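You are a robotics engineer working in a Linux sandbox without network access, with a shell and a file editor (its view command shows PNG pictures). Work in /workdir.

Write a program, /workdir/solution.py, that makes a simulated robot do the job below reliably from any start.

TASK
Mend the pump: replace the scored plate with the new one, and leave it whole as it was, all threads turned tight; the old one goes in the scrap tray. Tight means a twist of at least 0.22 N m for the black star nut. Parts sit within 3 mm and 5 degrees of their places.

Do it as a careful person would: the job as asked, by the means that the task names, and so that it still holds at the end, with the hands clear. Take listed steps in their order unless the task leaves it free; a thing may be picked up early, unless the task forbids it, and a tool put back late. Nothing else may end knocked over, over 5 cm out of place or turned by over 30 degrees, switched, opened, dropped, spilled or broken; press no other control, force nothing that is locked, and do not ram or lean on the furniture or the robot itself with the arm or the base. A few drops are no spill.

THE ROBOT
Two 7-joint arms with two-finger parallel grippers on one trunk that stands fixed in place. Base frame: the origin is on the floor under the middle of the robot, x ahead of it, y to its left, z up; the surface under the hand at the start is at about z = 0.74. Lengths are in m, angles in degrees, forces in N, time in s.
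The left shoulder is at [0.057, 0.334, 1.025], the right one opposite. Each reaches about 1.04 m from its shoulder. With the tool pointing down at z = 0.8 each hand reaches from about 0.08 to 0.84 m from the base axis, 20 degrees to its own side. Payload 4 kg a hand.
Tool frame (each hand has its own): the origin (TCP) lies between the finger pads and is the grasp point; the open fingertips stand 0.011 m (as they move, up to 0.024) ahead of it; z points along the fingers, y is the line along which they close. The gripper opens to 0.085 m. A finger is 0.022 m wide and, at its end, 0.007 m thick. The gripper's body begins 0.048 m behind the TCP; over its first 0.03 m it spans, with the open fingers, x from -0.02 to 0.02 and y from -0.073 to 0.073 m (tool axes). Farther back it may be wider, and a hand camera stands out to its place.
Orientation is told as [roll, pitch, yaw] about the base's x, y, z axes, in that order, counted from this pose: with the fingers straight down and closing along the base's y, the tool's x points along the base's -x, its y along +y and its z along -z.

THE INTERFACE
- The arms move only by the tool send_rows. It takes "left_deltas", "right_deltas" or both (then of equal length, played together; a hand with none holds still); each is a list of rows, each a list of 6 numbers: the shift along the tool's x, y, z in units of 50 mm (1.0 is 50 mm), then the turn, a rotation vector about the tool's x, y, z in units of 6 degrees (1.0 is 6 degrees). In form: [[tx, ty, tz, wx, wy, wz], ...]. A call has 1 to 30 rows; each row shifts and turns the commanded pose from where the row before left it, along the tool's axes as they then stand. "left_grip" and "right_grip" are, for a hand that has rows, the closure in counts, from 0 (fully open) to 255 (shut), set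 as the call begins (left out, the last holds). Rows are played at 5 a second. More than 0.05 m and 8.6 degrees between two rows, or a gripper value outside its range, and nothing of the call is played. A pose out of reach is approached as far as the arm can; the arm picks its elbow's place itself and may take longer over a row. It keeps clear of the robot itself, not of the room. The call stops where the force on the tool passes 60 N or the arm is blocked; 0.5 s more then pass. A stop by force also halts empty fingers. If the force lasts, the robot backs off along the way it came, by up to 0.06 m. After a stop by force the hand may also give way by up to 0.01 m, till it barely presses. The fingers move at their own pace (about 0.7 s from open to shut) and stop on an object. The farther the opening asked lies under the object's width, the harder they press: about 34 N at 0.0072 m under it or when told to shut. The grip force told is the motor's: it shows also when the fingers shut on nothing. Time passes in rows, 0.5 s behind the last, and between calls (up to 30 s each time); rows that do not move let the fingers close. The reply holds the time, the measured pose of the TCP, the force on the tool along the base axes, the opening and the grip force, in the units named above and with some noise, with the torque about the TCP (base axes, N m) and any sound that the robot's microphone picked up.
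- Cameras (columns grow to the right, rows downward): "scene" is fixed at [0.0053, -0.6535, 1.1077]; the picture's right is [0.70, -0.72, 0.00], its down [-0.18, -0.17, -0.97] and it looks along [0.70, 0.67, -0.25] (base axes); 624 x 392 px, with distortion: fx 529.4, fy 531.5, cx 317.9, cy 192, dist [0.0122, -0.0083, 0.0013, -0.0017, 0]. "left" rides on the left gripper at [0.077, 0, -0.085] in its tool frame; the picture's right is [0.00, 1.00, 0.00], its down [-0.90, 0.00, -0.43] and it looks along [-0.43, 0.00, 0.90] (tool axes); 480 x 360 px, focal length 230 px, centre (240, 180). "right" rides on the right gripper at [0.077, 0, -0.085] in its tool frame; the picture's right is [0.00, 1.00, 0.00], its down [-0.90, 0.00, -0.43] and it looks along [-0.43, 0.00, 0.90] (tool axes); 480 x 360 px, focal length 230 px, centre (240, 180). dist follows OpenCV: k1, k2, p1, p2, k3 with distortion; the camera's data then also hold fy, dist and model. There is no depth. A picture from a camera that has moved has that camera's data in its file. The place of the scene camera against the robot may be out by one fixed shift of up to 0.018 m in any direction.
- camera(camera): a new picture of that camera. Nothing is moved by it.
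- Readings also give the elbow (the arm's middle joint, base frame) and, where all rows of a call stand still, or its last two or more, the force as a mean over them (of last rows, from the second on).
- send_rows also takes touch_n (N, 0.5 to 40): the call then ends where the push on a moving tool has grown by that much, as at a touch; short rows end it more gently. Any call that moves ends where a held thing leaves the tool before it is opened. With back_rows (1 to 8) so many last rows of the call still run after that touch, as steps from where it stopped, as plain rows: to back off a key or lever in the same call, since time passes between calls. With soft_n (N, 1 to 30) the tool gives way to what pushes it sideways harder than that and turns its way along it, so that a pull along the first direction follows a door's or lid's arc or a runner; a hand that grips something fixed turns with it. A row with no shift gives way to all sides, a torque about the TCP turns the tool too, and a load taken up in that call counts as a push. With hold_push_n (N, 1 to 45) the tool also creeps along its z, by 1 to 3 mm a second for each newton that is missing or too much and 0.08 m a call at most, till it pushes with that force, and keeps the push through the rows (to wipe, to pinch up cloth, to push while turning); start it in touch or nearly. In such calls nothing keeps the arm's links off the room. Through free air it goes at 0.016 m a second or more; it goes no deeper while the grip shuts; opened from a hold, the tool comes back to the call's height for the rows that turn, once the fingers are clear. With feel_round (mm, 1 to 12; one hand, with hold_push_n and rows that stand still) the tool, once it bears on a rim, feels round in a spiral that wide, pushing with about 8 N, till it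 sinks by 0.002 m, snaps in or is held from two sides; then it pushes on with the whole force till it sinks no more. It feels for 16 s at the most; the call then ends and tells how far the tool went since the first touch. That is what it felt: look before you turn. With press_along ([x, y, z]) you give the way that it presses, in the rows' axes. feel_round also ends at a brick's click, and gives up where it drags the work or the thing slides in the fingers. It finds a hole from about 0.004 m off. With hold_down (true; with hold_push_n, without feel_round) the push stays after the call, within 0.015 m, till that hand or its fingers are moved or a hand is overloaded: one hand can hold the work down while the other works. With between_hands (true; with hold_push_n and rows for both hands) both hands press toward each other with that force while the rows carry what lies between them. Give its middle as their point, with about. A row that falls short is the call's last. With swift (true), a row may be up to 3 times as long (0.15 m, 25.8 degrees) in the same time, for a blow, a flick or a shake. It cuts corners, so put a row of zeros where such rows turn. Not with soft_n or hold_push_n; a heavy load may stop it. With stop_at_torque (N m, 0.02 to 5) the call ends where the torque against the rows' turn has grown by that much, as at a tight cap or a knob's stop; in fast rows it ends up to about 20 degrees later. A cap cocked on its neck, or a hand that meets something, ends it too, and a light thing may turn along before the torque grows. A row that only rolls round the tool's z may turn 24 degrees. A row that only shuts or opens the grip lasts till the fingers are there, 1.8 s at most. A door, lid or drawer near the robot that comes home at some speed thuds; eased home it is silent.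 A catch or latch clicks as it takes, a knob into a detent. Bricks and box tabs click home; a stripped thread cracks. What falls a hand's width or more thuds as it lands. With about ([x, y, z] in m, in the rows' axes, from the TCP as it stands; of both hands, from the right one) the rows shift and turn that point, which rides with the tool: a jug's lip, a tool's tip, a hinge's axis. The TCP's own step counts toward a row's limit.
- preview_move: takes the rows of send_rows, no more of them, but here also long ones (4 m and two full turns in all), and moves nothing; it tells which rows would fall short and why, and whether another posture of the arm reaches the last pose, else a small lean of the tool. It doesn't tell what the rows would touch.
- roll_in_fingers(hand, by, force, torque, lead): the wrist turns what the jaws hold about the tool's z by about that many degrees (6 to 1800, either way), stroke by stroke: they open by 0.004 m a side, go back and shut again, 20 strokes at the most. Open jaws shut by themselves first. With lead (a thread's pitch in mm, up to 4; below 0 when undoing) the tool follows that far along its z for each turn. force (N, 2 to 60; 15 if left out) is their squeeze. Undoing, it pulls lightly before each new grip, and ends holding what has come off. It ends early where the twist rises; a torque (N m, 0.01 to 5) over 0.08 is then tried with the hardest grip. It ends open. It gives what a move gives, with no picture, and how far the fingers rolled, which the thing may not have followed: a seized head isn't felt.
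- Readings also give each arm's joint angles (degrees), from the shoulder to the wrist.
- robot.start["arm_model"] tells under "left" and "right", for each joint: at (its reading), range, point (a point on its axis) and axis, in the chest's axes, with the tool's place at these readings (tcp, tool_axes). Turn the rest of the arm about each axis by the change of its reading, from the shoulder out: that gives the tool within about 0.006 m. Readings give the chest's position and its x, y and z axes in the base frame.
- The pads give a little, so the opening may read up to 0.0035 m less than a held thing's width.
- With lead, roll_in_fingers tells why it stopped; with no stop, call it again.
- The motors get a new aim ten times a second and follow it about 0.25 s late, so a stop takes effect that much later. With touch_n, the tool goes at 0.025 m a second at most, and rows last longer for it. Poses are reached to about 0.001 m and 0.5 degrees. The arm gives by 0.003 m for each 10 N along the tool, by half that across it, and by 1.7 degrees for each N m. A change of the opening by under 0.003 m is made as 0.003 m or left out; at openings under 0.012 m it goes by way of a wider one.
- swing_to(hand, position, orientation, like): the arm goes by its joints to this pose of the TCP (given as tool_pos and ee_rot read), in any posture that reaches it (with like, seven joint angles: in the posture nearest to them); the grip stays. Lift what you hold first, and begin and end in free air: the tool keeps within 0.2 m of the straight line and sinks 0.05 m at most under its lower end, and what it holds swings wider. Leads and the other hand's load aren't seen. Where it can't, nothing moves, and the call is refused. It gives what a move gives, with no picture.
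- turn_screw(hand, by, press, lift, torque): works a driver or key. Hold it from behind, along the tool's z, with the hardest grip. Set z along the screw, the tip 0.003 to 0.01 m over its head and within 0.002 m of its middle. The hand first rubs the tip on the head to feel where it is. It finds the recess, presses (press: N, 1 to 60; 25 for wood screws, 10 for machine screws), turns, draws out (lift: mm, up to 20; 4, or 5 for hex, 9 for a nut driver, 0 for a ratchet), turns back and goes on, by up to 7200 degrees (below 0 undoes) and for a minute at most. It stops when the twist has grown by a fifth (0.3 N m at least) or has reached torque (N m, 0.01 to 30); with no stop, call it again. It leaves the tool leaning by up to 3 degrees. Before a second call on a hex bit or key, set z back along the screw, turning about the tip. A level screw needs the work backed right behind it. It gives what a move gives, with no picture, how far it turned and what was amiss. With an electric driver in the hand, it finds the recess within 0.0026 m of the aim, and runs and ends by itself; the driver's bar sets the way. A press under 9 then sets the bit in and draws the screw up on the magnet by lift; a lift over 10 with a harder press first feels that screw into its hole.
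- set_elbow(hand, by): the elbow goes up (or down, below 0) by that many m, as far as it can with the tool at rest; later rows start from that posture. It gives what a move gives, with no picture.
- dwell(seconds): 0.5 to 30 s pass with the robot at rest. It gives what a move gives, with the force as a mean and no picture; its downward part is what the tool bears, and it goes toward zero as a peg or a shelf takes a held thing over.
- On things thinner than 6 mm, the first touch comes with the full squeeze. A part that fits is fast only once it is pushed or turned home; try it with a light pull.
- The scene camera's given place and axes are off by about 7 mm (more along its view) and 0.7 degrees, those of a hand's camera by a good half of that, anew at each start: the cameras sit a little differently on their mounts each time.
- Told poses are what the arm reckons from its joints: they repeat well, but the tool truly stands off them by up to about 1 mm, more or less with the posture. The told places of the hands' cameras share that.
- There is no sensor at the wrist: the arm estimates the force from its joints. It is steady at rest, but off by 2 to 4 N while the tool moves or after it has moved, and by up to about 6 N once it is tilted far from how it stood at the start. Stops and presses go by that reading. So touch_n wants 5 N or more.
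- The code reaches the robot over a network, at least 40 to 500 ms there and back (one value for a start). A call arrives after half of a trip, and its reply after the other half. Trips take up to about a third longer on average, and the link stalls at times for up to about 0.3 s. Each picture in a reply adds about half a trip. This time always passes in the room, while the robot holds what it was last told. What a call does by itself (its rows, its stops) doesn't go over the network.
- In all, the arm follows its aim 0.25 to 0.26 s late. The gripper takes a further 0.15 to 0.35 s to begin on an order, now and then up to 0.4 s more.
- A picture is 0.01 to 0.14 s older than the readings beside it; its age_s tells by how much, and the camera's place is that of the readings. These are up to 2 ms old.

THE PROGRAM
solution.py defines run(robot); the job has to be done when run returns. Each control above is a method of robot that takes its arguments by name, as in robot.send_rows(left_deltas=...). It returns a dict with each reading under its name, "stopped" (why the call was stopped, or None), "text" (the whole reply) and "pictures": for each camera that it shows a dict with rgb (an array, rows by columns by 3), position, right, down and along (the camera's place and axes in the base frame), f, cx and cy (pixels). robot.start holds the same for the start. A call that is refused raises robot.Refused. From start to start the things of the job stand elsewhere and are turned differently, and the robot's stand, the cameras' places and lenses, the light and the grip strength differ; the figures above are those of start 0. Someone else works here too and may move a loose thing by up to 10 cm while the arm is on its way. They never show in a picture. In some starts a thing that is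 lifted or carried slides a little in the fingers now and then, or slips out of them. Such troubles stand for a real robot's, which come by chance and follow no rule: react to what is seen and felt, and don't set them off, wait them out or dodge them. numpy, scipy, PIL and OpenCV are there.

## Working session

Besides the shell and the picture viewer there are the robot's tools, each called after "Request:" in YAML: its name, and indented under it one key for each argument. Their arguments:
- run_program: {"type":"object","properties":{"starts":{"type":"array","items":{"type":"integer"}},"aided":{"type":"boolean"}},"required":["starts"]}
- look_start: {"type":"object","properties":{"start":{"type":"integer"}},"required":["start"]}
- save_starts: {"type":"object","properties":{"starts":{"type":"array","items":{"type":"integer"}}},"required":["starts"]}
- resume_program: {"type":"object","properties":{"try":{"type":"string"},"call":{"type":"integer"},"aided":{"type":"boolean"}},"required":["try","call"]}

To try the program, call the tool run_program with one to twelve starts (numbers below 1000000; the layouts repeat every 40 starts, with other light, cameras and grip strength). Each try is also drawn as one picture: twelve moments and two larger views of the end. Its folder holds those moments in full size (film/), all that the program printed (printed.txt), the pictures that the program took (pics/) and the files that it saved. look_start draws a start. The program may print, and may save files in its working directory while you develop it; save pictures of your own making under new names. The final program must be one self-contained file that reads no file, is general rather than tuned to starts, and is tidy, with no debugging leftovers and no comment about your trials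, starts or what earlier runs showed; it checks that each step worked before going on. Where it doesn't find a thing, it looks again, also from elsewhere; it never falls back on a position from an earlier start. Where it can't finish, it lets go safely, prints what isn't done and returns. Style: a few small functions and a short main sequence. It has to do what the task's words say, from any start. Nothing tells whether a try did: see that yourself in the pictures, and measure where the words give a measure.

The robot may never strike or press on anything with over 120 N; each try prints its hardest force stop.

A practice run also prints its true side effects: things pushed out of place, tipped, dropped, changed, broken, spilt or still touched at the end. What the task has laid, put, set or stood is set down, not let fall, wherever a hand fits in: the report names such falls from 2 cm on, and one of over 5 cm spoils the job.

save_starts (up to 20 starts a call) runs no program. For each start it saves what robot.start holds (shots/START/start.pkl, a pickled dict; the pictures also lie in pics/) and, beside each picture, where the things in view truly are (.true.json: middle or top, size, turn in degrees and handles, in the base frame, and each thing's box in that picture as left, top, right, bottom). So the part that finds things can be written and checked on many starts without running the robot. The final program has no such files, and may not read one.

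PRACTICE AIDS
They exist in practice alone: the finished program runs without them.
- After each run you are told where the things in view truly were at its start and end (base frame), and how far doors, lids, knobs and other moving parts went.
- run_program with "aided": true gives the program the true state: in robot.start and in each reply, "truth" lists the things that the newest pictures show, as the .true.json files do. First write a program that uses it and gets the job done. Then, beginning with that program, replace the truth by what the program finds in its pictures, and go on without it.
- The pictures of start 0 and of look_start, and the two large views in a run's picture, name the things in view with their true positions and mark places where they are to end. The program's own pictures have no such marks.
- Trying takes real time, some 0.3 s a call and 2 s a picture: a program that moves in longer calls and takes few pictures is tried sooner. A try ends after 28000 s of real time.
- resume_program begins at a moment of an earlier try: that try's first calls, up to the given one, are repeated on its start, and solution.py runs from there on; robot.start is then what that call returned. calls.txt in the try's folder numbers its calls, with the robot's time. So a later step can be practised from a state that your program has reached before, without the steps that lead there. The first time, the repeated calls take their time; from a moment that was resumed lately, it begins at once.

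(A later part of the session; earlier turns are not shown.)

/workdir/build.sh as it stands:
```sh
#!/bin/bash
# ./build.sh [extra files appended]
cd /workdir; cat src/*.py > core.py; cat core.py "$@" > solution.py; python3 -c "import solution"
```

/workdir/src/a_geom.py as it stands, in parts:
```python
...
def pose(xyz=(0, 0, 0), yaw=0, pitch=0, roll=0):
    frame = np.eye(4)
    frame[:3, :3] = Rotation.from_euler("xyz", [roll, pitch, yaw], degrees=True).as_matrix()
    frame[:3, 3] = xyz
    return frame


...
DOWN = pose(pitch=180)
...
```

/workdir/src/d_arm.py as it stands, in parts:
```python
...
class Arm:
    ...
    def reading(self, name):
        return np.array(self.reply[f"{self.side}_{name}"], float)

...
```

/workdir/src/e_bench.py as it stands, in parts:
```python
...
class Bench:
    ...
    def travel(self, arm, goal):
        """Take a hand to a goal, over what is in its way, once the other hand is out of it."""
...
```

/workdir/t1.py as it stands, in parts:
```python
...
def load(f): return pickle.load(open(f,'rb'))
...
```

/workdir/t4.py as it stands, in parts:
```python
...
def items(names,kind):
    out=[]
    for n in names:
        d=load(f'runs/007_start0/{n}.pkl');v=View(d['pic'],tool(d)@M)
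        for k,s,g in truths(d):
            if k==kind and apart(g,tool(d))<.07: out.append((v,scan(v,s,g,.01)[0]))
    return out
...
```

Request:
run_program:
  starts: [0,1,4]
  aided: true

```text
start 0: the program ran to its end; ended at 120 s after 59 calls; force stops 0; side effects: none; picture: runs/010_start0/film.png
truly, at the start (base frame, m): new plate middle [0.512, 0.179, 0.745], turned 77.0 degrees; blue rotor middle [0.69, 0.087, 0.834], turned -90.0 degrees; blue rotor middle [0.69, 0.053, 0.834], turned -45.0 degrees; steel rotor housing middle [0.69, 0.07, 0.834], turned -90.0 degrees; clear pump cover middle [0.69, 0.07, 0.849], turned -90.0 degrees; black star nut middle [0.69, 0.12, 0.863], turned -90.0 degrees; black star nut middle [0.69, 0.02, 0.863], turned -90.0 degrees; scored plate middle [0.69, 0.07, 0.82], turned -90.0 degrees; pump scrap top [0.692, -0.203, 0.744], turned -73.0 degrees; scrap tray middle [0.692, -0.203, 0.755], turned -73.0 degrees
truly, at the end (base frame, m): new plate middle [0.512, 0.179, 0.745], turned 77.0 degrees; blue rotor middle [0.69, 0.087, 0.834], turned -90.0 degrees; blue rotor middle [0.69, 0.053, 0.834], turned -45.0 degrees; steel rotor housing middle [0.69, 0.07, 0.834], turned -90.0 degrees; clear pump cover middle [0.69, 0.07, 0.849], turned -90.0 degrees; black star nut middle [0.69, 0.12, 0.863], turned -90.0 degrees; black star nut middle [0.69, 0.02, 0.863], turned -90.0 degrees; scored plate middle [0.69, 0.07, 0.82], turned -90.0 degrees; scrap tray middle [0.692, -0.203, 0.755], turned -73.0 degrees
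 err[105.8 242.5   0. ] truetilt 0
[    81 c42]   > matches scrap tray v[7] NO sh0.67 w0.03 [899.2  14.6 770. ] y167.2 t0.0 err[207.2 217.6  -0. ] truetilt 0
[    81 c42]   > matches scrap tray v[7] NO sh0.49 w-0.03 [788.9  44.1 770. ] y168.7 t0.0 err[ 96.9 247.1  -0. ] truetilt 0
[    81 c42]   > matches scrap tray v[7] NO sh0.55 w-0.12 [676.7  38.1 770. ] y90.1 t0.0 err[-15.3 241.1   0. ] truetilt 0
[    81 c42]   > matches scrap tray v[7] NO sh0.50 w0.04 [855.8 278.5 770. ] y78.5 t0.0 err[163.8 481.5   0. ] truetilt 0
[    81 c42]   > matches scrap tray v[7] NO sh0.55 w0.04 [953.9 154.6 770. ] y12.1 t0.0 err[261.9 357.6   0. ] truetilt 0
[    81 c42]   > matches scrap tray v[7] NO sh0.53 w0.02 [970.4  27.6 770. ] y179.0 t0.0 err[278.4 230.6  -0. ] truetilt 0
[    87 c45]   > matches scrap tray v[8] NO sh0.53 w0.05 [671.6  40.6 770. ] y89.7 t0.0 err[-20.4 243.6   0. ] truetilt 0
[    87 c45]   > matches scrap tray v[8] NO sh0.51 w-0.00 [784.1  53.  770. ] y89.7 t0.0 err[ 92.1 256.    0. ] truetilt 0
[    94 c48]   > matches scrap tray v[9] NO sh0.57 w-0.06 [694.8  61.8 770. ] y90.0 t0.0 err[  2.8 264.8  -0. ] truetilt 0
[   100 c51]   > matches scrap tray v[10] NO sh0.54 w0.04 [900.9 341.1 770. ] y1.1 t0.0 err[208.9 544.1  -0. ] truetilt 0
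[   100 c51]   > matches scrap tray v[10] NO sh0.55 w0.03 [873.9 231.2 770. ] y166.8 t0.0 err[181.9 434.2  -0. ] truetilt 0
[   100 c51]   > matches scrap tray v[10] NO sh0.61 w0.03 [950.1 214.3 770. ] y168.3 t0.0 err[258.1 417.3   0. ] truetilt 0
[   100 c51]   > matches scrap tray v[10] NO sh0.58 w0.03 [850.5 114.2 770. ] y166.4 t0.0 err[158.5 317.2   0. ] truetilt 0
[   100 c51]   > matches scrap tray v[10] NO sh0.49 w-0.08 [792.7  14.5 770. ] y160.7 t0.0 err[100.7 217.5  -0. ] truetilt 0
[   100 c51]   > matches scrap tray v[10] NO sh0.46 w-0.05 [682.8  67.8 770. ] y86.7 t0.0 err[ -9.2 270.8  -0. ] truetilt 0
[   100 c51]   > matches scrap tray v[10] NO sh0.60 w0.03 [924.2  96.2 770. ] y166.3 t0.0 err[232.2 299.2   0. ] truetilt 0
[   100 c51]   > matches scrap tray v[10] NO sh0.52 w0.03 [982.6 337.2 770. ] y-2.0 t0.0 err[290.6 540.2   0. ] truetilt 0
[   113 c57]   > matches scrap tray v[12] NO sh0.50 w0.03 [895.9 333.3 770. ] y178.0 t0.0 err[203.9 536.3   0. ] truetilt 0
[   113 c57]   > matches scrap tray v[12] NO sh0.49 w0.03 [960.6 317.4 770. ] y176.3 t0.0 err[268.6 520.4  -0. ] truetilt 0
[   113 c57]   !! search Failed('the scrap tray was not found')
Not done: the scrap tray was not found.
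[   120 c59]  END

start 1: the program ran to its end; ended at 1508 s after 474 calls; force stops 1, the hardest at 60 N; side effects: none; picture: runs/010_start1/film.png
truly, at the start (base frame, m): new plate middle [0.451, 0.15, 0.745], turned -176.0 degrees; blue rotor middle [0.64, 0.037, 0.834], turned -90.0 degrees; blue rotor middle [0.64, 0.003, 0.834], turned -45.0 degrees; steel rotor housing middle [0.64, 0.02, 0.834], turned -90.0 degrees; clear pump cover middle [0.64, 0.02, 0.849], turned -90.0 degrees; black star nut middle [0.64, 0.07, 0.863], turned -90.0 degrees; black star nut middle [0.64, -0.03, 0.863], turned -90.0 degrees; scored plate middle [0.64, 0.02, 0.82], turned -90.0 degrees; pump scrap top [0.699, -0.233, 0.744], turned -50.0 degrees; scrap tray middle [0.699, -0.233, 0.755], turned -50.0 degrees
truly, at the end (base frame, m): new plate middle [0.64, 0.02, 0.82], turned -91.0 degrees; blue rotor middle [0.64, 0.037, 0.834], turned -90.0 degrees; blue rotor middle [0.64, 0.003, 0.834], turned -44.0 degrees; steel rotor housing middle [0.64, 0.021, 0.834], turned -90.0 degrees; clear pump cover middle [0.64, 0.02, 0.849], turned -90.0 degrees; black star nut middle [0.64, 0.07, 0.863], turned 55.0 degrees; black star nut middle [0.64, -0.03, 0.863], turned 51.0 degrees; scored plate middle [0.697, -0.239, 0.749], turned -50.0 degrees; scrap tray middle [0.699, -0.233, 0.755], turned -50.0 degrees
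3.3] y59.5 t0.4 err[ 0.2  0.2 -0.7] truetilt 0
[  1294 c457]   > look_in_hand [ 0.6  0.  -9.1] y-0.0 t0.1
[  1296 c458]     * send_rows {} {'stops so far': '1, the hardest at 60 N'}
[  1296 c458]       mv [-0.5  0.1  0. ] [ 0.3 -0.2 -0.2]
[  1297 c459]     * send_rows {} {'stops so far': '1, the hardest at 60 N'}
[  1297 c459]       mv [ 0.4 -0.  -0.3] [-0.2 -0.  -0.2]
[  1298 c460]     * send_rows {} {'stops so far': '1, the hardest at 60 N'}
[  1298 c460]       mv [-0.   0.1  0.5] [-0.2 -0.   0.3]
[  1300 c461]     * send_rows {'touch_n': 6} {'stopped': "stopped in row 3 (left hand): the force on the tool changed by as much as was asked; the commanded pose now lies on the row's line, as far along as the tool got", 'stops so far': '1, the hardest at 60 N', 'stopped in row 3 (left hand)': "the force on the tool changed by as much as was asked; the commanded pose now lies on the row's line, as far along as the tool got"}
[  1300 c461]       mv [-0.1  0.7 12.3] [-0.   0.   0.3]
[  1300 c461]   > lower above 6.3 off [-0.1  0.7] yaw 0.3 F [1.3 1.9 2.3]
[  1361 c462]     * roll_in_fingers {'hand': 'left', 'by': 1800, 'lead': 1, 'force': 20, 'torque': 0.4} {'stops so far': '1, the hardest at 60 N', 'fingers rolled': 800.0, 'strokes': 5}
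[  1423 c463]     * roll_in_fingers {'hand': 'left', 'by': 1800, 'lead': 1, 'force': 20, 'torque': 0.4} {'stops so far': '1, the hardest at 60 N', 'fingers rolled': 720.0, 'strokes': 5}
[  1493 c464]     * roll_in_fingers {'hand': 'left', 'by': 1800, 'lead': 1, 'force': 20, 'torque': 0.4} {'stopped': 'the twist at the wrist rose to the torque asked for', 'stops so far': '1, the hardest at 60 N', 'fingers rolled': 656.0, 'strokes': 6}
[  1494 c465]     * send_rows {} {'stops so far': '1, the hardest at 60 N'}
[  1496 c466]     * send_rows {'left_grip': 0} {'stops so far': '1, the hardest at 60 N'}
[  1498 c467]     * send_rows {} {'stops so far': '1, the hardest at 60 N'}
[  1499 c468]     * send_rows {} {'stops so far': '1, the hardest at 60 N'}
[  1501 c470]     * send_rows {} {'stops so far': '1, the hardest at 60 N'}
[  1502 c471]     * send_rows {} {'stops so far': '1, the hardest at 60 N'}
[  1502 c472]   > matches star nut v[77, 78] ok sh0.68 w-0.05 [640.1  70.1 870.6] y84.9 t0.0 err[ 0.1  0.1 -0.4] truetilt 0
[  1502 c472]   > seat True
The pump is mended.
[  1507 c473]    * send_rows {} {'stops so far': '1, the hardest at 60 N'}
[  1508 c474]    * send_rows {} {'stops so far': '1, the hardest at 60 N'}
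[  1508 c474]  END

start 4: the program ran to its end; ended at 355 s after 83 calls; force stops 0; side effects: none; picture: runs/010_start4/film.png
truly, at the start (base frame, m): new plate middle [0.638, 0.167, 0.745], turned -67.0 degrees; blue rotor middle [0.69, -0.013, 0.834], turned -90.0 degrees; blue rotor middle [0.69, -0.047, 0.834], turned -45.0 degrees; steel rotor housing middle [0.69, -0.03, 0.834], turned -90.0 degrees; clear pump cover middle [0.69, -0.03, 0.849], turned -90.0 degrees; black star nut middle [0.69, 0.02, 0.863], turned -90.0 degrees; black star nut middle [0.69, -0.08, 0.863], turned -90.0 degrees; scored plate middle [0.69, -0.03, 0.82], turned -90.0 degrees; pump scrap top [0.634, -0.307, 0.744], turned -110.0 degrees; scrap tray middle [0.634, -0.307, 0.755], turned -110.0 degrees
truly, at the end (base frame, m): new plate middle [0.638, 0.167, 0.745], turned -67.0 degrees; blue rotor middle [0.69, -0.013, 0.834], turned -90.0 degrees; blue rotor middle [0.69, -0.047, 0.834], turned -45.0 degrees; steel rotor housing middle [0.69, -0.03, 0.834], turned -90.0 degrees; clear pump cover middle [0.69, -0.03, 0.849], turned -90.0 degrees; black star nut middle [0.46, 0.141, 0.748], turned 120.0 degrees; black star nut middle [0.69, -0.08, 0.863], turned -90.0 degrees; scored plate middle [0.69, -0.03, 0.82], turned -90.0 degrees; pump scrap top [0.634, -0.307, 0.744], turned -110.0 degrees; scrap tray middle [0.634, -0.307, 0.755], turned -110.0 degrees
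the measured one', 'hardest press of base, trunk or arm so far': '61 N', 'stops so far': 4, 'stopped in row 3 (left hand)': 'the arm was blocked (upper arm on something outside); the commanded pose is now the measured one'}
[   348 c79]    * send_rows {} {'hardest press of base, trunk or arm so far': '61 N', 'stops so far': 4}
[   351 c80]    * send_rows {} {'stopped': 'stopped in row 3 (left hand): the arm was blocked (upper arm on something outside); the commanded pose is now the measured one', 'hardest press of base, trunk or arm so far': '72 N', 'stops so far': 5, 'stopped in row 3 (left hand)': 'the arm was blocked (upper arm on something outside); the commanded pose is now the measured one'}
[   352 c81]    * send_rows {} {'hardest press of base, trunk or arm so far': '72 N', 'stops so far': 5}
[   354 c82]    * send_rows {} {'stopped': 'stopped in row 4 (left hand): the arm was blocked (upper arm on something outside); the commanded pose is now the measured one', 'hardest press of base, trunk or arm so far': '73 N', 'stops so far': 6, 'stopped in row 4 (left hand)': 'the arm was blocked (upper arm on something outside); the commanded pose is now the measured one'}
[   355 c83]    * send_rows {} {'hardest press of base, trunk or arm so far': '73 N', 'stops so far': 6}
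[   355 c83]  !! travel Failed('the left hand could not get where it had to')
Traceback (most recent call last):
  File "solution.py", line 918, in run
    try: _run(Spy(robot))
         ~~~~^^^^^^^^^^^^
  File "solution.py", line 840, in run
    clear_hands(bench)
    ~~~~~~~~~~~^^^^^^^
  File "solution.py", line 822, in clear_hands
    bench.travel(arm, arm.rest)
    ~~~~~~~~~~~~^^^^^^^^^^^^^^^
  File "solution.py", line 873, in g
    r = f(*a, **k)
  File "solution.py", line 487, in travel
    raise Failed(f"the {arm.side} hand could not get where it had to")
<run_path>.Failed: the left hand could not get where it had to
Traceback (most recent call last):
  File "solution.py", line 918, in run
    try: _run(Spy(robot))
         ~~~~^^^^^^^^^^^^
  File "solution.py", line 840, in run
    clear_hands(bench)
    ~~~~~~~~~~~^^^^^^^
  File "solution.py", line 822, in clear_hands
    bench.travel(arm, arm.rest)
    ~~~~~~~~~~~~^^^^^^^^^^^^^^^
  File "solution.py", line 873, in g
    r = f(*a, **k)
  File "solution.py", line 487, in travel
    raise Failed(f"the {arm.side} hand could not get where it had to")
<run_path>.Failed: the left hand could not get where it had to

[   355 c83]  END
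```

```bash
cd /workdir; cat > lg.sh <<'E'
#!/bin/bash
# cleaned log
grep -v "send_rows {[^}]*} {'stops so far[^}]*}$" runs/$1/printed.txt | grep -v "send_rows {} {'hardest[^}]*}$" | grep -v "the force on the tool changed by as much" | sed -e "s/'stops so far': [^,]*, the hardest at [0-9]* N', //; s/, 'stopped in row.*//; s/ truetilt 0//; s/  */ /g" | cut -c1-${2:-170}
E
chmod +x lg.sh; ./lg.sh 010_start4 | grep -v " NO " | head -60; sed -n 60,80p runs/010_start4/calls.txt | cut -c1-200
```

```text
[ 13 c10] > calibrate left True [ 3.4 -1. 1.3] [-0.2 -1. -0.1]
[ 26 c20] > calibrate right True [1.6 4.2 8.4] [-0.4 0.1 0. ]
[ 26 c20] search scrap tray
[ 45 c29] > matches scrap tray v[3] ok sh0.79 w1.30 [ 631.9 -303.2 770. ] y69.6 t0.0 err[-2.1 3.8 -0. ]
[ 45 c29] search new plate
[ 56 c33] > matches new plate v[4] ok sh0.90 w0.01 [637.6 167. 750. ] y112.6 t0.0 err[-0.4 -0. 0. ]
[ 56 c33] > matches new plate v[4] ok sh0.65 w-0.03 [694.9 19.9 750. ] y-0.4 t0.0 err[ 56.9 -147.1 0. ]
[ 62 c36] > matches star nut v[5] ok sh0.73 w-0.02 [689.9 20.2 871. ] y-0.3 t0.0 err[-0.1 0.2 -0. ]
[ 62 c36] > matches star nut v[5] ok sh0.68 w-0.04 [689.7 -79.7 871. ] y0.4 t0.0 err[-0.3 0.3 -0. ]
[ 76 c43] > matches star nut v[6, 7] ok sh0.70 w0.11 [690.3 19.8 870.8] y-0.2 t0.0 err[ 0.3 -0.2 -0.2]
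[ 76 c43] > matches star nut v[6, 7] ok sh0.66 w0.09 [690.2 -79.8 871.8] y0.4 t0.0 err[0.2 0.2 0.8]
[ 76 c43] > measure_pump right [690.3 -30. 871.3] y-90.1 t0.0
[ 76 c43] handle star nut left <lambda>
[ 76 c43] pick left [690.3 19.8 870.8] y-0.2 t0.0
[ 92 c51] > matches star nut v[8, 9] ok sh0.75 w-0.01 [690.1 20.4 870.2] y-0.1 t0.0 err[ 0.1 0.4 -0.8]
[ 95 c53] mv [0.2 0.2 0. ] [-0.2 -0.2 0.3]
[ 97 c54] mv [-0.1 0.5 -0.8] [ 0. 0.2 -0.3]
[ 161 c55] * roll_in_fingers {'hand': 'left', 'by': -1800, 'lead': -1, 'force': 30} {'fingers rolled': -790.0, 'strokes': 5}
[ 234 c56] * roll_in_fingers {'hand': 'left', 'by': -1800, 'lead': -1, 'force': 30} {'fingers rolled': -720.0, 'strokes': 5}
[ 304 c57] * roll_in_fingers {'hand': 'left', 'by': -1800, 'lead': -1, 'force': 30} {'stopped': 'it has come off its thread and is still held', 'fingers rolled': -720.0, 
[ 319 c61] > pick gap 32.0
[ 325 c64] > matches star nut v[10] ok sh0.69 w0.00 [460.2 139.6 786.9] y95.6 t1.1 err[ 0.2 -0.4 0.9] truetilt 1
[ 325 c64] > look_in_hand [-1. 0.1 -8.4] y5.9 t1.3
[ 327 c65] mv [ 0.2 -0.1 0.5] [-0.1 -0.1 0.1]
[ 328 c66] mv [ 0.3 -0.2 -0.3] [-0.1 -0.1 0.1]
[ 330 c67] mv [-0.6 0.2 -0.1] [0.1 0.3 0. ]
[ 331 c68] mv [0.4 0.2 7.2] [0.1 0.3 0. ]
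[ 331 c68] > lower above 1.2 off [0.4 0.2] yaw 0.0 F [-0.2 0.2 1.2]
[ 334 c70] > park True
[ 334 c70] handle star nut right <lambda>
[ 334 c70] pick right [690.2 -79.8 871.8] y0.4 t0.0
[ 338 c72] * send_rows {} {'stopped': 'stopped in row 9 (left hand): the arm was blocked (upper arm on something outside); the commanded pose is now the measured one', 's
[ 342 c74] * send_rows {} {'stopped': 'stopped in row 4 (left hand): the arm was blocked (upper arm on something outside); the commanded pose is now the measured one', 'h
[ 345 c76] * send_rows {} {'stopped': 'stopped in row 4 (left hand): the arm was blocked (upper arm on something outside); the commanded pose is now the measured one', 'h
[ 346 c77] !! travel Failed('the left hand could not get where it had to')
Not done: the left hand could not get where it had to.
[ 347 c78] * send_rows {} {'stopped': 'stopped in row 3 (left hand): the arm was blocked (upper arm on something outside); the commanded pose is now the measured one', 'h
[ 351 c80] * send_rows {} {'stopped': 'stopped in row 3 (left hand): the arm was blocked (upper arm on something outside); the commanded pose is now the measured one', 'h
[ 354 c82] * send_rows {} {'stopped': 'stopped in row 4 (left hand): the arm was blocked (upper arm on something outside); the commanded pose is now the measured one', 'h
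[ 355 c83] !! travel Failed('the left hand could not get where it had to')
Traceback (most recent call last):
 File "solution.py", line 918, in run
 try: _run(Spy(robot))
 ~~~~^^^^^^^^^^^^
 File "solution.py", line 840, in run
 clear_hands(bench)
 ~~~~~~~~~~~^^^^^^^
 File "solution.py", line 822, in clear_hands
 bench.travel(arm, arm.rest)
 ~~~~~~~~~~~~^^^^^^^^^^^^^^^
 File "solution.py", line 873, in g
 r = f(*a, **k)
 File "solution.py", line 487, in travel
 raise Failed(f"the {arm.side} hand could not get where it had to")
<run_path>.Failed: the left hand could not get where it had to
Traceback (most recent call last):
 File "solution.py", line 918, in run
 try: _run(Spy(robot))
 ~~~~^^^^^^^^^^^^
 File "solution.py", line 840, in run
60 317.9 s send_rows
61 319.2 s send_rows
62 324.1 s send_rows
63 325.2 s send_rows
64 325.4 s camera
65 327.2 s send_rows
66 328.5 s send_rows
67 329.8 s send_rows
68 331.1 s send_rows
69 332.4 s send_rows
70 334.0 s send_rows
71 334.9 s send_rows
72 338.2 s send_rows
73 339.3 s send_rows
74 341.5 s send_rows
75 342.6 s send_rows
76 344.8 s send_rows
77 346.0 s send_rows
78 347.3 s send_rows
79 348.4 s send_rows
80 350.7 s send_rows
```

View /workdir/runs/010_start4/film.png

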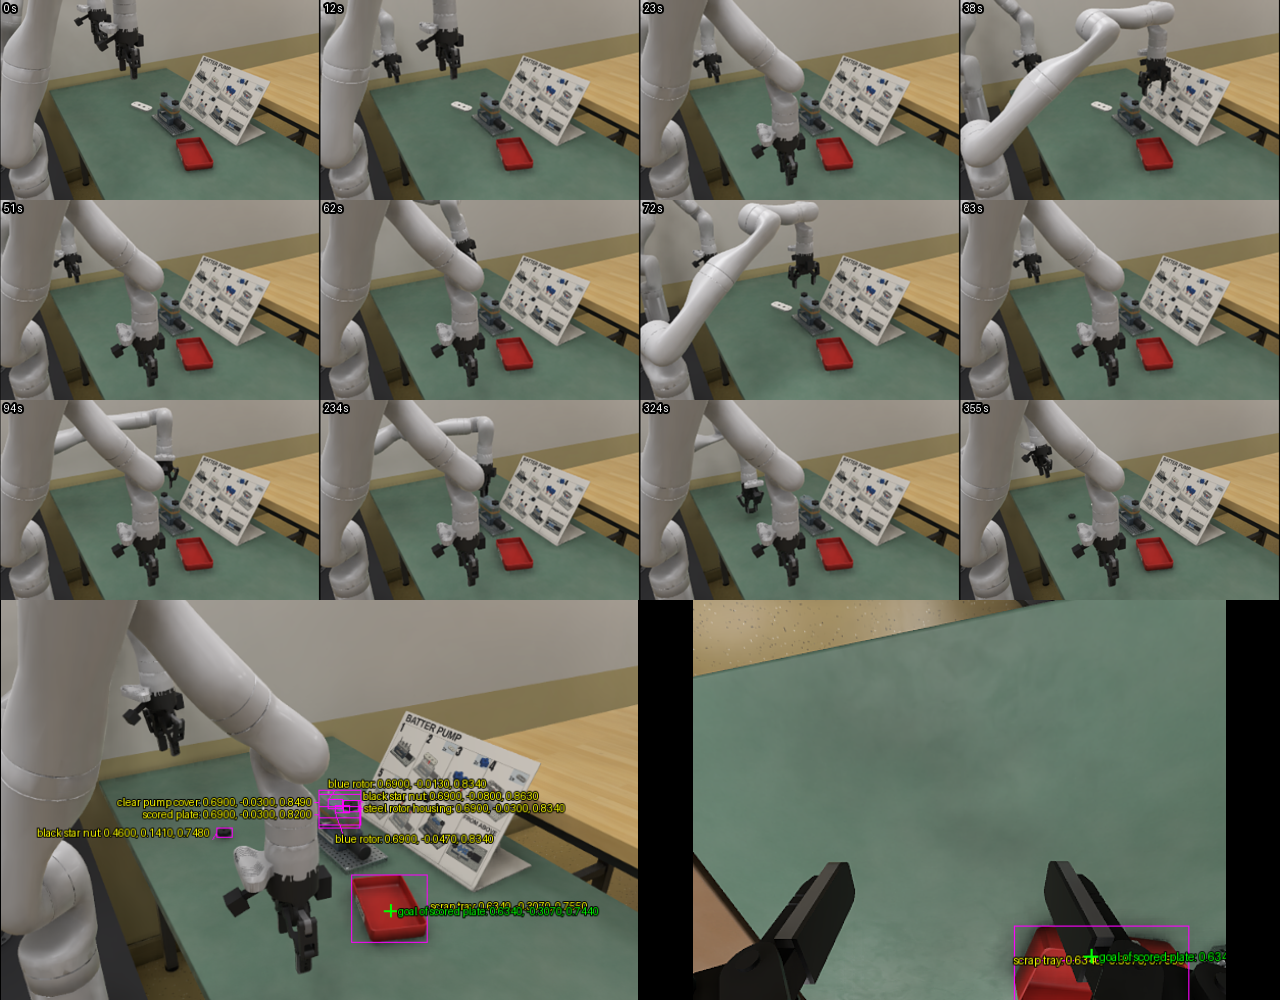

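```bash
cd /workdir; cat > x.py <<'E'
def run(robot):
    b=Bench(robot);a=b.arms[0]
    def show(t): print(t,a.reading('tool_pos')*1e3,a.reading('elbow')*1e3,a.reading('joint angles'),a.reply['stopped'])
    show('start')
    for j in robot.start.get('arm_model',{}).get('left',{}).items(): print(j)
    for k in range(2):
        a.reply=robot.set_elbow(hand='left',by=0.3);show('elbow');print(a.reply['clock'],a.reply['text'][:300])
    b.travel(a,a.rest);show('rest')
    b.travel(a,pose((.69,.02,.9),90)@DOWN);show('nut')
    a.reply=robot.set_elbow(hand='left',by=0.3);show('elbow');print(a.reply['clock'])
    b.travel(a,pose((.46,.14,.8),90)@DOWN);show('park')
    b.travel(a,a.rest);show('rest')
    a.reply=robot.set_elbow(hand='left',by=0.3);show('elbow');print(a.reply['clock'])
    print(robot.start['text'][:1500])
np.set_printoptions(suppress=True,precision=0,linewidth=200)
E
./build.sh x.py; python3 - <<'E'
import pickle
st=pickle.load(open('/workdir/shots/4/start.pkl','rb'));print(st['arm_model'])
E
```

```text
{'left': {'at': [6.43, 16.44, -27.5, 75.82, 7.5, 89.52, 146.96], 'range': [[-175.0, 175.0], [-126.0, 126.0], [-175.0, 175.0], [2.0, 145.0], [-175.0, 175.0], [-117.0, 117.0], [-175.0, 175.0]], 'point': [[0.06, 0.33, -0.1284], [0.0606, 0.3353, 0.0], [0.1205, 0.335, 0.2018], [0.1762, 0.323, 0.4044], [0.3475, 0.2042, 0.4035], [0.4363, 0.1463, 0.4026], [0.4361, 0.1461, 0.2351]], 'axis': [[0.0, 0.0, -1.0], [0.1119, 0.9937, 0.0], [0.2813, -0.0317, 0.9591], [0.5394, 0.8319, -0.1307], [0.8384, -0.545, -0.0084], [0.545, 0.8384, -0.0001], [-0.0001, -0.0001, -1.0]], 'slides': [False, False, False, False, False, False, False], 'tcp': [0.4361, 0.1461, 0.0931], 'tool_axes': [[-1.0, -0.0002, 0.0001], [-0.0002, 1.0, -0.0001], [-0.0001, -0.0001, -1.0]]}, 'right': {'at': [-27.54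, 16.87, -63.19, 84.93, 15.04, 87.26, 144.56], 'range': [[-175.0, 175.0], [-126.0, 126.0], [-175.0, 175.0], [2.0, 145.0], [-175.0, 175.0], [-117.0, 117.0], [-175.0, 175.0]], 'point': [[0.06, -0.33, -0.1284], [0.0575, -0.3348, 0.0], [0.1087, -0.3686, 0.2013], [0.1593, -0.3918, 0.4043], [0.3257, -0.2664, 0.3964], [0.4119, -0.205, 0.3916], [0.4122, -0.2047, 0.2241]], 'axis': [[0.0, 0.0, 1.0], [0.4624, 0.8867, 0.0], [-0.2573, 0.1342, -0.957], [-0.5488, 0.7949, 0.259], [-0.8151, -0.5776, 0.0457], [-0.5782, 0.8159, -0.0003], [-0.0019, -0.001, 1.0]], 'slides': [False, False, False, False, False, False, False], 'tcp': [0.4124, -0.2046, 0.0821], 'tool_axes': [[-1.0, 0.002, -0.0019], [0.002, 1.0, 0.001], [0.0019, 0.001, -1.0]]}}
```

Request:
resume_program:
  try: "010_start4"
  call: 71
  aided: true

```text
start 4: the program ran to its end; ended at 362 s after 10 calls; force stops 1, the hardest at 66 N; side effects: none; picture: runs/011_start4/film.png
truly, at the start (base frame, m): new plate middle [0.638, 0.167, 0.745], turned -67.0 degrees; blue rotor middle [0.69, -0.013, 0.834], turned -90.0 degrees; blue rotor middle [0.69, -0.047, 0.834], turned -45.0 degrees; steel rotor housing middle [0.69, -0.03, 0.834], turned -90.0 degrees; clear pump cover middle [0.69, -0.03, 0.849], turned -90.0 degrees; black star nut middle [0.69, 0.02, 0.863], turned -90.0 degrees; black star nut middle [0.69, -0.08, 0.863], turned -90.0 degrees; scored plate middle [0.69, -0.03, 0.82], turned -90.0 degrees; pump scrap top [0.634, -0.307, 0.744], turned -110.0 degrees; scrap tray middle [0.634, -0.307, 0.755], turned -110.0 degrees
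truly, at the end (base frame, m): new plate middle [0.638, 0.167, 0.745], turned -67.0 degrees; blue rotor middle [0.69, -0.013, 0.834], turned -90.0 degrees; blue rotor middle [0.69, -0.047, 0.834], turned -45.0 degrees; steel rotor housing middle [0.69, -0.03, 0.834], turned -90.0 degrees; clear pump cover middle [0.69, -0.03, 0.849], turned -90.0 degrees; black star nut middle [0.46, 0.141, 0.748], turned 120.0 degrees; black star nut middle [0.69, -0.08, 0.863], turned -90.0 degrees; scored plate middle [0.69, -0.03, 0.82], turned -90.0 degrees; pump scrap top [0.634, -0.307, 0.744], turned -110.0 degrees; scrap tray middle [0.634, -0.307, 0.755], turned -110.0 degrees
, -1.0], [0.1119, 0.9937, 0.0], [0.2813, -0.0317, 0.9591], [0.5394, 0.8319, -0.1307], [0.8384, -0.545, -0.0084], [0.545, 0.8384, -0.0001], [-0.0001, -0.0001, -1.0]])
('slides', [False, False, False, False, False, False, False])
('tcp', [0.4361, 0.1461, 0.0931])
('tool_axes', [[-1.0, -0.0002, 0.0001], [-0.0002, 1.0, -0.0001], [-0.0001, -0.0001, -1.0]])
elbow [460. 141. 805.] [ 309.  265. 1357.] [ 16.  38. -15. 105.  16.  40.  56.] None
338.3 clock: 338.3
left_tool_pos: [0.4602, 0.1412, 0.8051]
left_ee_rot: [0.2, -1.3, 83.9]
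left_wrist_force: [-0.8, 0.1, 0.5]
left_wrist_torque: [0.05, 0.0, 0.15]
left_finger_gap: 0.0411
left_gripper_force: 0.1
left_joint angles: [15.9, 38.0, -14.8, 104.7, 15.9, 40.0, 56.0]
left_elbow: [0.3089, 0.2651, 1.3
elbow [460. 141. 805.] [ 310.  265. 1357.] [ 16.  38. -15. 105.  16.  40.  56.] None
339.3 clock: 339.3
left_tool_pos: [0.4601, 0.1411, 0.8051]
left_ee_rot: [0.2, -1.3, 83.9]
left_wrist_force: [-0.6, 0.0, 0.4]
left_wrist_torque: [0.06, 0.02, 0.14]
left_finger_gap: 0.0411
left_gripper_force: 0.0
left_joint angles: [15.9, 38.0, -14.8, 104.7, 16.0, 40.1, 55.9]
left_elbow: [0.3101, 0.2649, 1.
rest [360. 430. 870.] [ 146.  511. 1395.] [-62.  29. -59. 124.  36.  46. 150.] None
nut [692.  21. 902.] [ 424.  183. 1177.] [ 23.  69. -25.  16.  23.  96.  60.] None
elbow [692.  21. 902.] [ 416.  171. 1182.] [25. 68. -8. 17.  7. 95. 63.] None
350.3
park [460. 140. 800.] [ 305.  254. 1359.] [ 19.  38. -10. 106.  10.  37.  55.] None
rest [360. 430. 870.] [ 149.  500. 1399.] [-60.  28. -55. 123.  32.  45. 154.] None
elbow [361. 430. 870.] [ 157.  456. 1415.] [-50.  23. -40. 123.  22.  41. 165.] None
361.8
clock: 334.9
left_tool_pos: [0.4602, 0.1413, 0.8053]
left_ee_rot: [0.2, -1.1, 84.2]
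left_wrist_force: [-1.2, 0.0, -1.6]
left_mean force: [-1.21, -0.07, -1.45]
left_wrist_torque: [0.0, 0.01, -0.1]
left_finger_gap: 0.0411
left_gripper_force: 0.1
left_joint angles: [-15.3, 74.2, -86.7, 103.5, 75.3, 84.4, 9.0]
left_elbow: [0.4461, 0.448, 1.1449]
right_tool_pos: [0.3612, -0.4302, 0.8712]
right_ee_rot: [-0.2, -0.2, -9.9]
right_wrist_force: [0.5, -0.1, 0.0]
right_mean force: [0.55, 0.04, 0.01]
right_wrist_torque: [-0.11, 0.1, -0.07]
right_finger_gap: 0.0853
right_gripper_force: 0.0
right_joint angles: [-56.9, 25.2, -50.2, 123.7, 28.8, 43.2, 157.8]
right_elbow: [0.1489, -0.4811, 1.4081]
right joints allow a turn about the tool's z of: [360.0, -70.0]
chest position: [-0.0, -0.0, 1.025]
chest axes: [[1.0, 0.0, 0.0], [0.0, 1.0, 0.0], [0.0, 0.0, 1.0]]
```

```bash
cd /workdir; ./lg.sh 010_start1 150 | grep -v " NO " | grep -v roll_in | grep -v " mv " | sed -n 1,175p | sed -e 's/> matches//' | cut -c1-125
```

```text
[ 12 c10] > calibrate left True [ 0.7 -1.1 4. ] [-0.3 -0.1 0.2]
[ 25 c20] > calibrate right True [ 0.4 -0.8 0.4] [-0. -0.4 -0.1]
[ 25 c20] search scrap tray
[ 65 c38]  scrap tray v[6] ok sh0.59 w1.40 [ 695.8 -239.2 770. ] y129.8 t0.0 err[-3.2 -6.2 -0. ]
[ 65 c38] search new plate
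[ 76 c42]  new plate v[7] ok sh0.57 w0.01 [751.9 254. 750. ] y87.7 t0.0 err[300.9 104. -0. ]
[ 76 c42]  new plate v[7] ok sh0.65 w0.01 [751.1 137. 750. ] y90.3 t0.0 err[300.1 -13. -0. ]
[ 82 c45]  star nut v[8] ok sh0.76 w-0.07 [639.6 -30.2 871. ] y0.4 t0.0 err[-0.4 -0.2 -0. ]
[ 82 c45]  star nut v[8] ok sh0.82 w-0.06 [639.8 69.5 871. ] y0.1 t0.0 err[-0.2 -0.5 -0. ]
[ 82 c45]  star nut v[8] ok sh0.64 w-0.01 [ 989.3 -101.9 871. ] y26.3 t0.0 err[349.3 -71.9 -0. ]
[ 90 c51]  star nut v[9, 10] ok sh0.75 w-0.08 [640.1 -30.1 870. ] y-0.1 t0.0 err[ 0.1 -0.1 -1. ]
[ 90 c51]  star nut v[9, 10] ok sh0.70 w-0.01 [640.1 69.9 870.8] y-0.2 t0.0 err[ 0.1 -0.1 -0.2]
[ 90 c51] > measure_pump left [640.1 19.9 870.4] y-90.0 t0.0
[ 90 c51] handle star nut left <lambda>
[ 90 c51] pick left [640.1 -30.1 870. ] y-0.1 t0.0
[ 98 c58]  star nut v[11, 12] ok sh0.71 w-0.04 [640.2 -30. 870. ] y-0.2 t0.0 err[ 0.2 0. -1. ]
[ 323 c68] > pick gap 32.4
[ 330 c71]  star nut v[13] ok sh0.76 w-0.02 [458.1 137.4 786.5] y94.1 t2.4 err[ 0.1 -1.6 1.5] truetilt 1
[ 330 c71] > look_in_hand [-1.2 0.1 -9. ] y4.3 t2.1
[ 334 c74] * send_rows {} {'stopped': 'stopped in row 3 (left hand): the force on the tool passed its limit at 60 N (the read
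[ 335 c75] > lower above 8.7 off [ 1.1 -1.1] yaw -0.1 F [-0.3 1.1 6.2]
[ 340 c79]  star nut v[14] ok sh0.74 w0.01 [520.1 202.6 785.6] y91.4 t0.3 err[ 0.1 1.6 -1.4] truetilt 1
[ 340 c79] > look_in_hand [ 2. -0. -9.] y5.8 t2.4
[ 346 c83] > lower above -1.3 off [ 0.1 -0.1] yaw 0.2 F [-0.7 0.2 3.2]
[ 348 c85] > park True
[ 348 c85] handle star nut left <lambda>
[ 348 c85] pick left [640.1 69.9 870.8] y-0.2 t0.0
[ 357 c92]  star nut v[15, 16] ok sh0.77 w-0.04 [640.2 69.7 870.2] y-0.3 t0.0 err[ 0.2 -0.3 -0.8]
[ 583 c102] > pick gap 32.4
[ 589 c105]  star nut v[17] ok sh0.80 w0.02 [439.7 120.8 786. ] y95.2 t0.4 err[-0.3 0.8 0. ] truetilt 1
[ 589 c105] > look_in_hand [ 0.1 -0. -9.6] y5.2 t0.6
[ 595 c109] > lower above 7.9 off [ 1.2 -0.9] yaw -0.2 F [0.4 0.5 2.5]
[ 600 c113]  star nut v[18] ok sh0.61 w-0.01 [400.2 199.3 786.8] y90.0 t4.2 err[ 0.2 0.3 -1.2] truetilt 4
[ 600 c113] > look_in_hand [ 0.2 -0. -8.6] y5.2 t3.5
[ 605 c117] > lower above -0.7 off [0.3 0.7] yaw -0.0 F [-0.8 0.7 3.5]
[ 608 c119] > park True
[ 608 c119] handle clear cover left <lambda>
[ 608 c119] pick left [640.1 19.9 854.4] y-90.0 t0.0
[ 617 c126]  clear cover v[19, 20] ok sh0.72 w-0.13 [639.7 19.7 855.6] y-90.2 t0.0 err[-0.3 -0.3 0.6]
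[ 626 c132] > pick gap 54.0
[ 630 c135]  clear cover v[21] ok sh0.97 w-0.18 [461. 39.2 781.6] y90.4 t0.4 err[0. 0.2 0.6]
[ 630 c135] > look_in_hand [ -0.1 0. -10.3] y-0.0 t0.2
[ 636 c139] > lower above 0.3 off [-0. -0.5] yaw -0.1 F [ 0.7 -0.3 1.6]
[ 640 c141] > park True
[ 640 c141] handle rotor housing left <lambda>
[ 640 c141] pick left [640.1 19.9 842.4] y-90.0 t0.0
[ 648 c148]  rotor housing v[22, 23] ok sh0.86 w0.01 [639.9 19.7 843.2] y-90.2 t0.0 err[-0.1 -0.3 0.2]
[ 657 c154] > pick gap 54.0
[ 663 c157]  rotor housing v[24] ok sh0.94 w-0.01 [458.3 360.3 787.7] y90.2 t0.4 err[ 0.3 -0.7 0.7]
[ 663 c157] > look_in_hand [ 0.1 0. -4. ] y0.3 t0.1
[ 669 c161] > lower above 0.6 off [-0.6 -0.3] yaw -0.3 F [ 0. 0.1 -0.6]
[ 672 c163] > park True
[ 680 c169]  rotor v[25, 26] ok sh0.87 w-1.11 [639.9 2.8 842.4] y-89.9 t0.0 err[-0.1 -0.2 -0.1]
[ 680 c169]  rotor v[25, 26] ok sh0.87 w-1.05 [640.1 37. 842.1] y-45.3 t0.0 err[ 0.1 -0. -0.4]
[ 680 c169] handle rotor left <lambda>
[ 680 c169] pick left [639.9 2.8 842.4] y-89.9 t0.0
[ 688 c176]  rotor v[27, 28] ok sh0.87 w-1.08 [639.8 2.6 843. ] y-89.9 t0.0 err[-0.2 -0.4 0.5]
[ 696 c182] > pick gap 31.2
[ 701 c185]  rotor v[29] ok sh0.90 w-0.94 [599.5 279.7 786.9] y89.7 t0.7 err[-0.5 -0.3 0.4]
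[ 701 c185] > look_in_hand [-0.6 -0. -8.2] y-0.3 t1.0
[ 707 c189] > lower above 1.0 off [0.1 0.1] yaw 0.2 F [-0.4 -0.6 0.5]
[ 710 c191] > park True
[ 710 c191] handle rotor left <lambda>
[ 710 c191] pick left [640.1 37. 842.1] y-45.3 t0.0
[ 718 c198]  rotor v[30, 31] ok sh0.94 w-1.18 [639.4 36.4 843.7] y-45.2 t0.0 err[-0.6 -0.6 1.2]
[ 727 c204] > pick gap 31.2
[ 732 c207]  rotor v[32] ok sh0.90 w-0.98 [579. 380. 786.4] y90.1 t0.8 err[-0. -1. 0.9]
[ 732 c207] > look_in_hand [ 0.4 0. -8.9] y-0.0 t0.9
[ 738 c211] > lower above 1.2 off [ 0.8 -0.5] yaw 0.1 F [-0.4 -0.2 1.3]
[ 741 c213] > park True
[ 741 c213] handle scored plate right scrap
[ 741 c213] pick right [640.1 19.9 824.4] y-90.0 t0.0
[ 754 c221]  scored plate v[33, 34] ok sh0.76 w0.74 [639.9 19.7 824.6] y-89.9 t0.0 err[-0.1 -0.3 -0.4]
[ 765 c227] > pick gap 54.0
[ 770 c230]  scored plate v[35] ok sh1.00 w0.74 [ 697.3 -238.9 814.1] y-50.3 t0.2 err[-0.7 -0.9 0.1]
[ 770 c230] > look_in_hand [ -0.6 -0. -12.5] y0.1 t0.0
[ 776 c234] > lower above -0.4 off [0.3 0.2] yaw 0.1 F [-1.4 -2.4 1. ]
[ 785 c242]  scored plate v[36, 37] ok sh0.97 w0.75 [ 696.1 -239. 753.9] y-50.1 t0.0 err[-0.9 0. -0.1]
[ 785 c242] > scrap True
[ 785 c242] handle new plate left seat
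[ 785 c242] pick left [751.9 254. 750. ] y87.7 t0.0
[ 800 c250] !! pick Lost('it is not where it was')
[ 800 c250] search new plate
[ 804 c253]  new plate v[40] ok sh0.64 w0.00 [455.2 149.4 750. ] y3.6 t0.0 err[0.2 0.4 0. ]
[ 804 c253] pick left [455.2 149.4 750. ] y3.6 t0.0
[ 815 c260]  new plate v[41, 42] ok sh0.97 w-0.02 [454.4 148.9 751.3] y3.9 t0.0 err[-0.6 -0.1 1.3]
[ 823 c266] > pick gap 54.0
[ 828 c269]  new plate v[43] ok sh0.97 w-0.01 [639.9 18.7 884.1] y89.8 t0.5 err[-0.1 -0.3 1.1]
[ 828 c269] > look_in_hand [ -0.9 0. -14.9] y-0.0 t0.3
[ 837 c273] > lower above 1.5 off [ 0.5 -0.4] yaw -0.1 F [-0.7 0.6 1.4]
[ 854 c274] * send_rows {'hold_push_n': 10, 'feel_round': 2.5} {'the left tool went since the first touch': [-0.0008, 0.0004,
[ 865 c283]  new plate v[44, 45] ok sh0.58 w-0.00 [640.1 19.9 826.1] y89.4 t0.0 err[ 0.1 -0.1 1.1]
[ 865 c283] > seat True
[ 865 c283] handle rotor left seat
[ 865 c283] pick left [580.8 379.5 757. ] y90.1 t0.0
[ 874 c290]  rotor v[46, 47] ok sh0.95 w-1.13 [580.6 379.9 757.8] y90.0 t0.0 err[-0.4 -0.1 0.3]
[ 882 c296] > pick gap 31.2
[ 888 c299]  rotor v[48] ok sh0.89 w-1.02 [638.4 36.5 873.5] y44.7 t0.5 err[-0.6 0.5 0. ]
[ 888 c299] > look_in_hand [-0.3 0. -8.4] y-0.1 t0.6
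[ 894 c303] > lower above -1.1 off [0.5 0.1] yaw -0.0 F [ 0.4 -0.1 2.2]
[ 904 c312]  rotor v[49, 50] ok sh0.92 w-1.17 [639.9 36.6 842.4] y44.8 t0.0 err[-0.1 -0.4 -0.1]
[ 904 c312] > seat True
[ 904 c312] handle rotor left seat
[ 904 c312] pick left [600.1 280.1 757. ] y90.2 t0.0
[ 913 c319]  rotor v[51, 52] ok sh0.97 w-1.11 [599.7 279.8 758.1] y90.5 t0.0 err[-0.3 -0.2 0.6]
[ 922 c325] > pick gap 31.2
[ 926 c328]  rotor v[53] ok sh0.90 w-0.86 [640.3 3.8 873.5] y90.0 t0.4 err[ 0.3 -0.2 -0. ]
[ 926 c328] > look_in_hand [ 0.1 -0. -8.5] y-0.4 t0.6
[ 933 c332] > lower above -0.2 off [ 0.4 -0. ] yaw -0.1 F [ 1.9 -0.9 2.3]
[ 943 c341]  rotor v[54, 55] ok sh0.91 w-1.06 [640.4 2.9 842.5] y90.7 t0.0 err[ 0.4 -0.1 0. ]
[ 943 c341] > seat True
[ 943 c341] handle rotor housing left seat
[ 943 c341] pick left [459.4 359.7 758. ] y89.7 t0.0
[ 953 c348]  rotor housing v[56, 57] ok sh0.96 w0.02 [459.6 359.7 758.4] y89.6 t0.0 err[-0.4 -0.3 0.4]
[ 962 c354] > pick gap 54.0
[ 967 c357]  rotor housing v[58] ok sh0.90 w0.00 [641.2 19.8 895.7] y90.2 t0.3 err[ 0.2 -0.2 -0.3]
[ 967 c357] > look_in_hand [ 0.2 0. -4.1] y0.2 t0.3
[ 976 c361] > lower above 0.6 off [-0.1 0.4] yaw 0.2 F [ 0.7 1. -1. ]
[ 986 c370]  rotor housing v[59, 60] ok sh0.92 w0.01 [640. 20.2 843.3] y89.9 t0.0 err[ 0. -0.8 0.3]
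[ 986 c370] > seat True
[ 986 c370] handle clear cover left seat
[ 986 c370] pick left [460. 39.5 752. ] y89.9 t0.0
[ 994 c377]  clear cover v[61, 62] ok sh0.91 w-0.17 [460.1 39.5 752.5] y89.9 t0.0 err[ 0.1 -0.5 0.5]
[ 1003 c383] > pick gap 54.0
[ 1007 c386]  clear cover v[63] ok sh0.95 w-0.19 [639.9 19. 890. ] y90.1 t0.1 err[-0.1 -0. 0. ]
[ 1007 c386] > look_in_hand [ 0.4 0. -10.6] y0.2 t0.2
[ 1014 c390] > lower above 7.1 off [ 0.5 -0.1] yaw 0.1 F [0. 0.6 2.3]
[ 1018 c391] * send_rows {'hold_push_n': 10, 'feel_round': 2.5} {'stopped': 'stopped in row 5 (left hand): it sank and bears 
[ 1028 c400]  clear cover v[64, 65] ok sh0.85 w-0.13 [639.5 19.4 855.7] y89.5 t0.0 err[-0.5 -0.6 0.7]
[ 1028 c400] > seat True
[ 1028 c400] handle star nut left seat
[ 1028 c400] pick left [520.1 199.9 756. ] y90.2 t0.0
[ 1037 c407]  star nut v[66, 67] ok sh0.82 w-0.05 [520.1 198.6 755.9] y90.5 t0.0 err[ 0.1 -0.4 -0.1]
[ 1045 c413] > pick gap 32.8
[ 1049 c416]  star nut v[68] ok sh0.67 w-0.02 [640.5 -30.1 893. ] y59.9 t0.3 err[ 0.5 -0.1 -1. ]
[ 1049 c416] > look_in_hand [-0.3 -0. -9.7] y0.3 t0.4
[ 1055 c420] > lower above 6.3 off [0. 0.2] yaw 0.0 F [1.4 0.1 2.5]
[ 1258 c431]  star nut v[69, 70] ok sh0.76 w-0.05 [640.1 -30. 870.4] y81.2 t0.0 err[ 0.1 -0. -0.6]
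[ 1258 c431] > seat True
[ 1258 c431] handle star nut left seat
[ 1258 c431] pick left [400.3 200.7 756. ] y90.0 t0.0
[ 1267 c438] !! pick Lost('it is not where it was')
[ 1267 c438] search star nut
[ 1272 c441]  star nut v[73] ok sh0.71 w-0.06 [446.6 229.6 756. ] y31.9 t0.0 err[-0.4 -0.4 -0. ]
[ 1272 c441]  star nut v[73] ok sh0.56 w-0.03 [675.9 88.8 756. ] y14.0 t0.0 err[ 35.9 118.8 -115. ]
[ 1272 c441]  star nut v[73] ok sh0.58 w-0.12 [589.5 53. 756. ] y39.3 t0.0 err[ -50.5 83. -115. ]
[ 1272 c441]  star nut v[73] ok sh0.74 w-0.13 [589.9 -11.4 756. ] y21.8 t0.0 err[ -50.1 18.6 -115. ]
[ 1272 c441] pick left [446.6 229.6 756. ] y31.9 t0.0
[ 1282 c448]  star nut v[74, 75] ok sh0.76 w-0.04 [446.5 229.9 755.5] y32.2 t0.0 err[-0.5 -0.1 -0.5]
[ 1290 c454] > pick gap 32.8
[ 1294 c457]  star nut v[76] ok sh0.73 w-0.02 [640.2 69.2 893.3] y59.5 t0.4 err[ 0.2 0.2 -0.7]
[ 1294 c457] > look_in_hand [ 0.6 0. -9.1] y-0.0 t0.1
[ 1300 c461] > lower above 6.3 off [-0.1 0.7] yaw 0.3 F [1.3 1.9 2.3]
[ 1502 c472]  star nut v[77, 78] ok sh0.68 w-0.05 [640.1 70.1 870.6] y84.9 t0.0 err[ 0.1 0.1 -0.4]
[ 1502 c472] > seat True
The pump is mended.
[ 1508 c474] END
```

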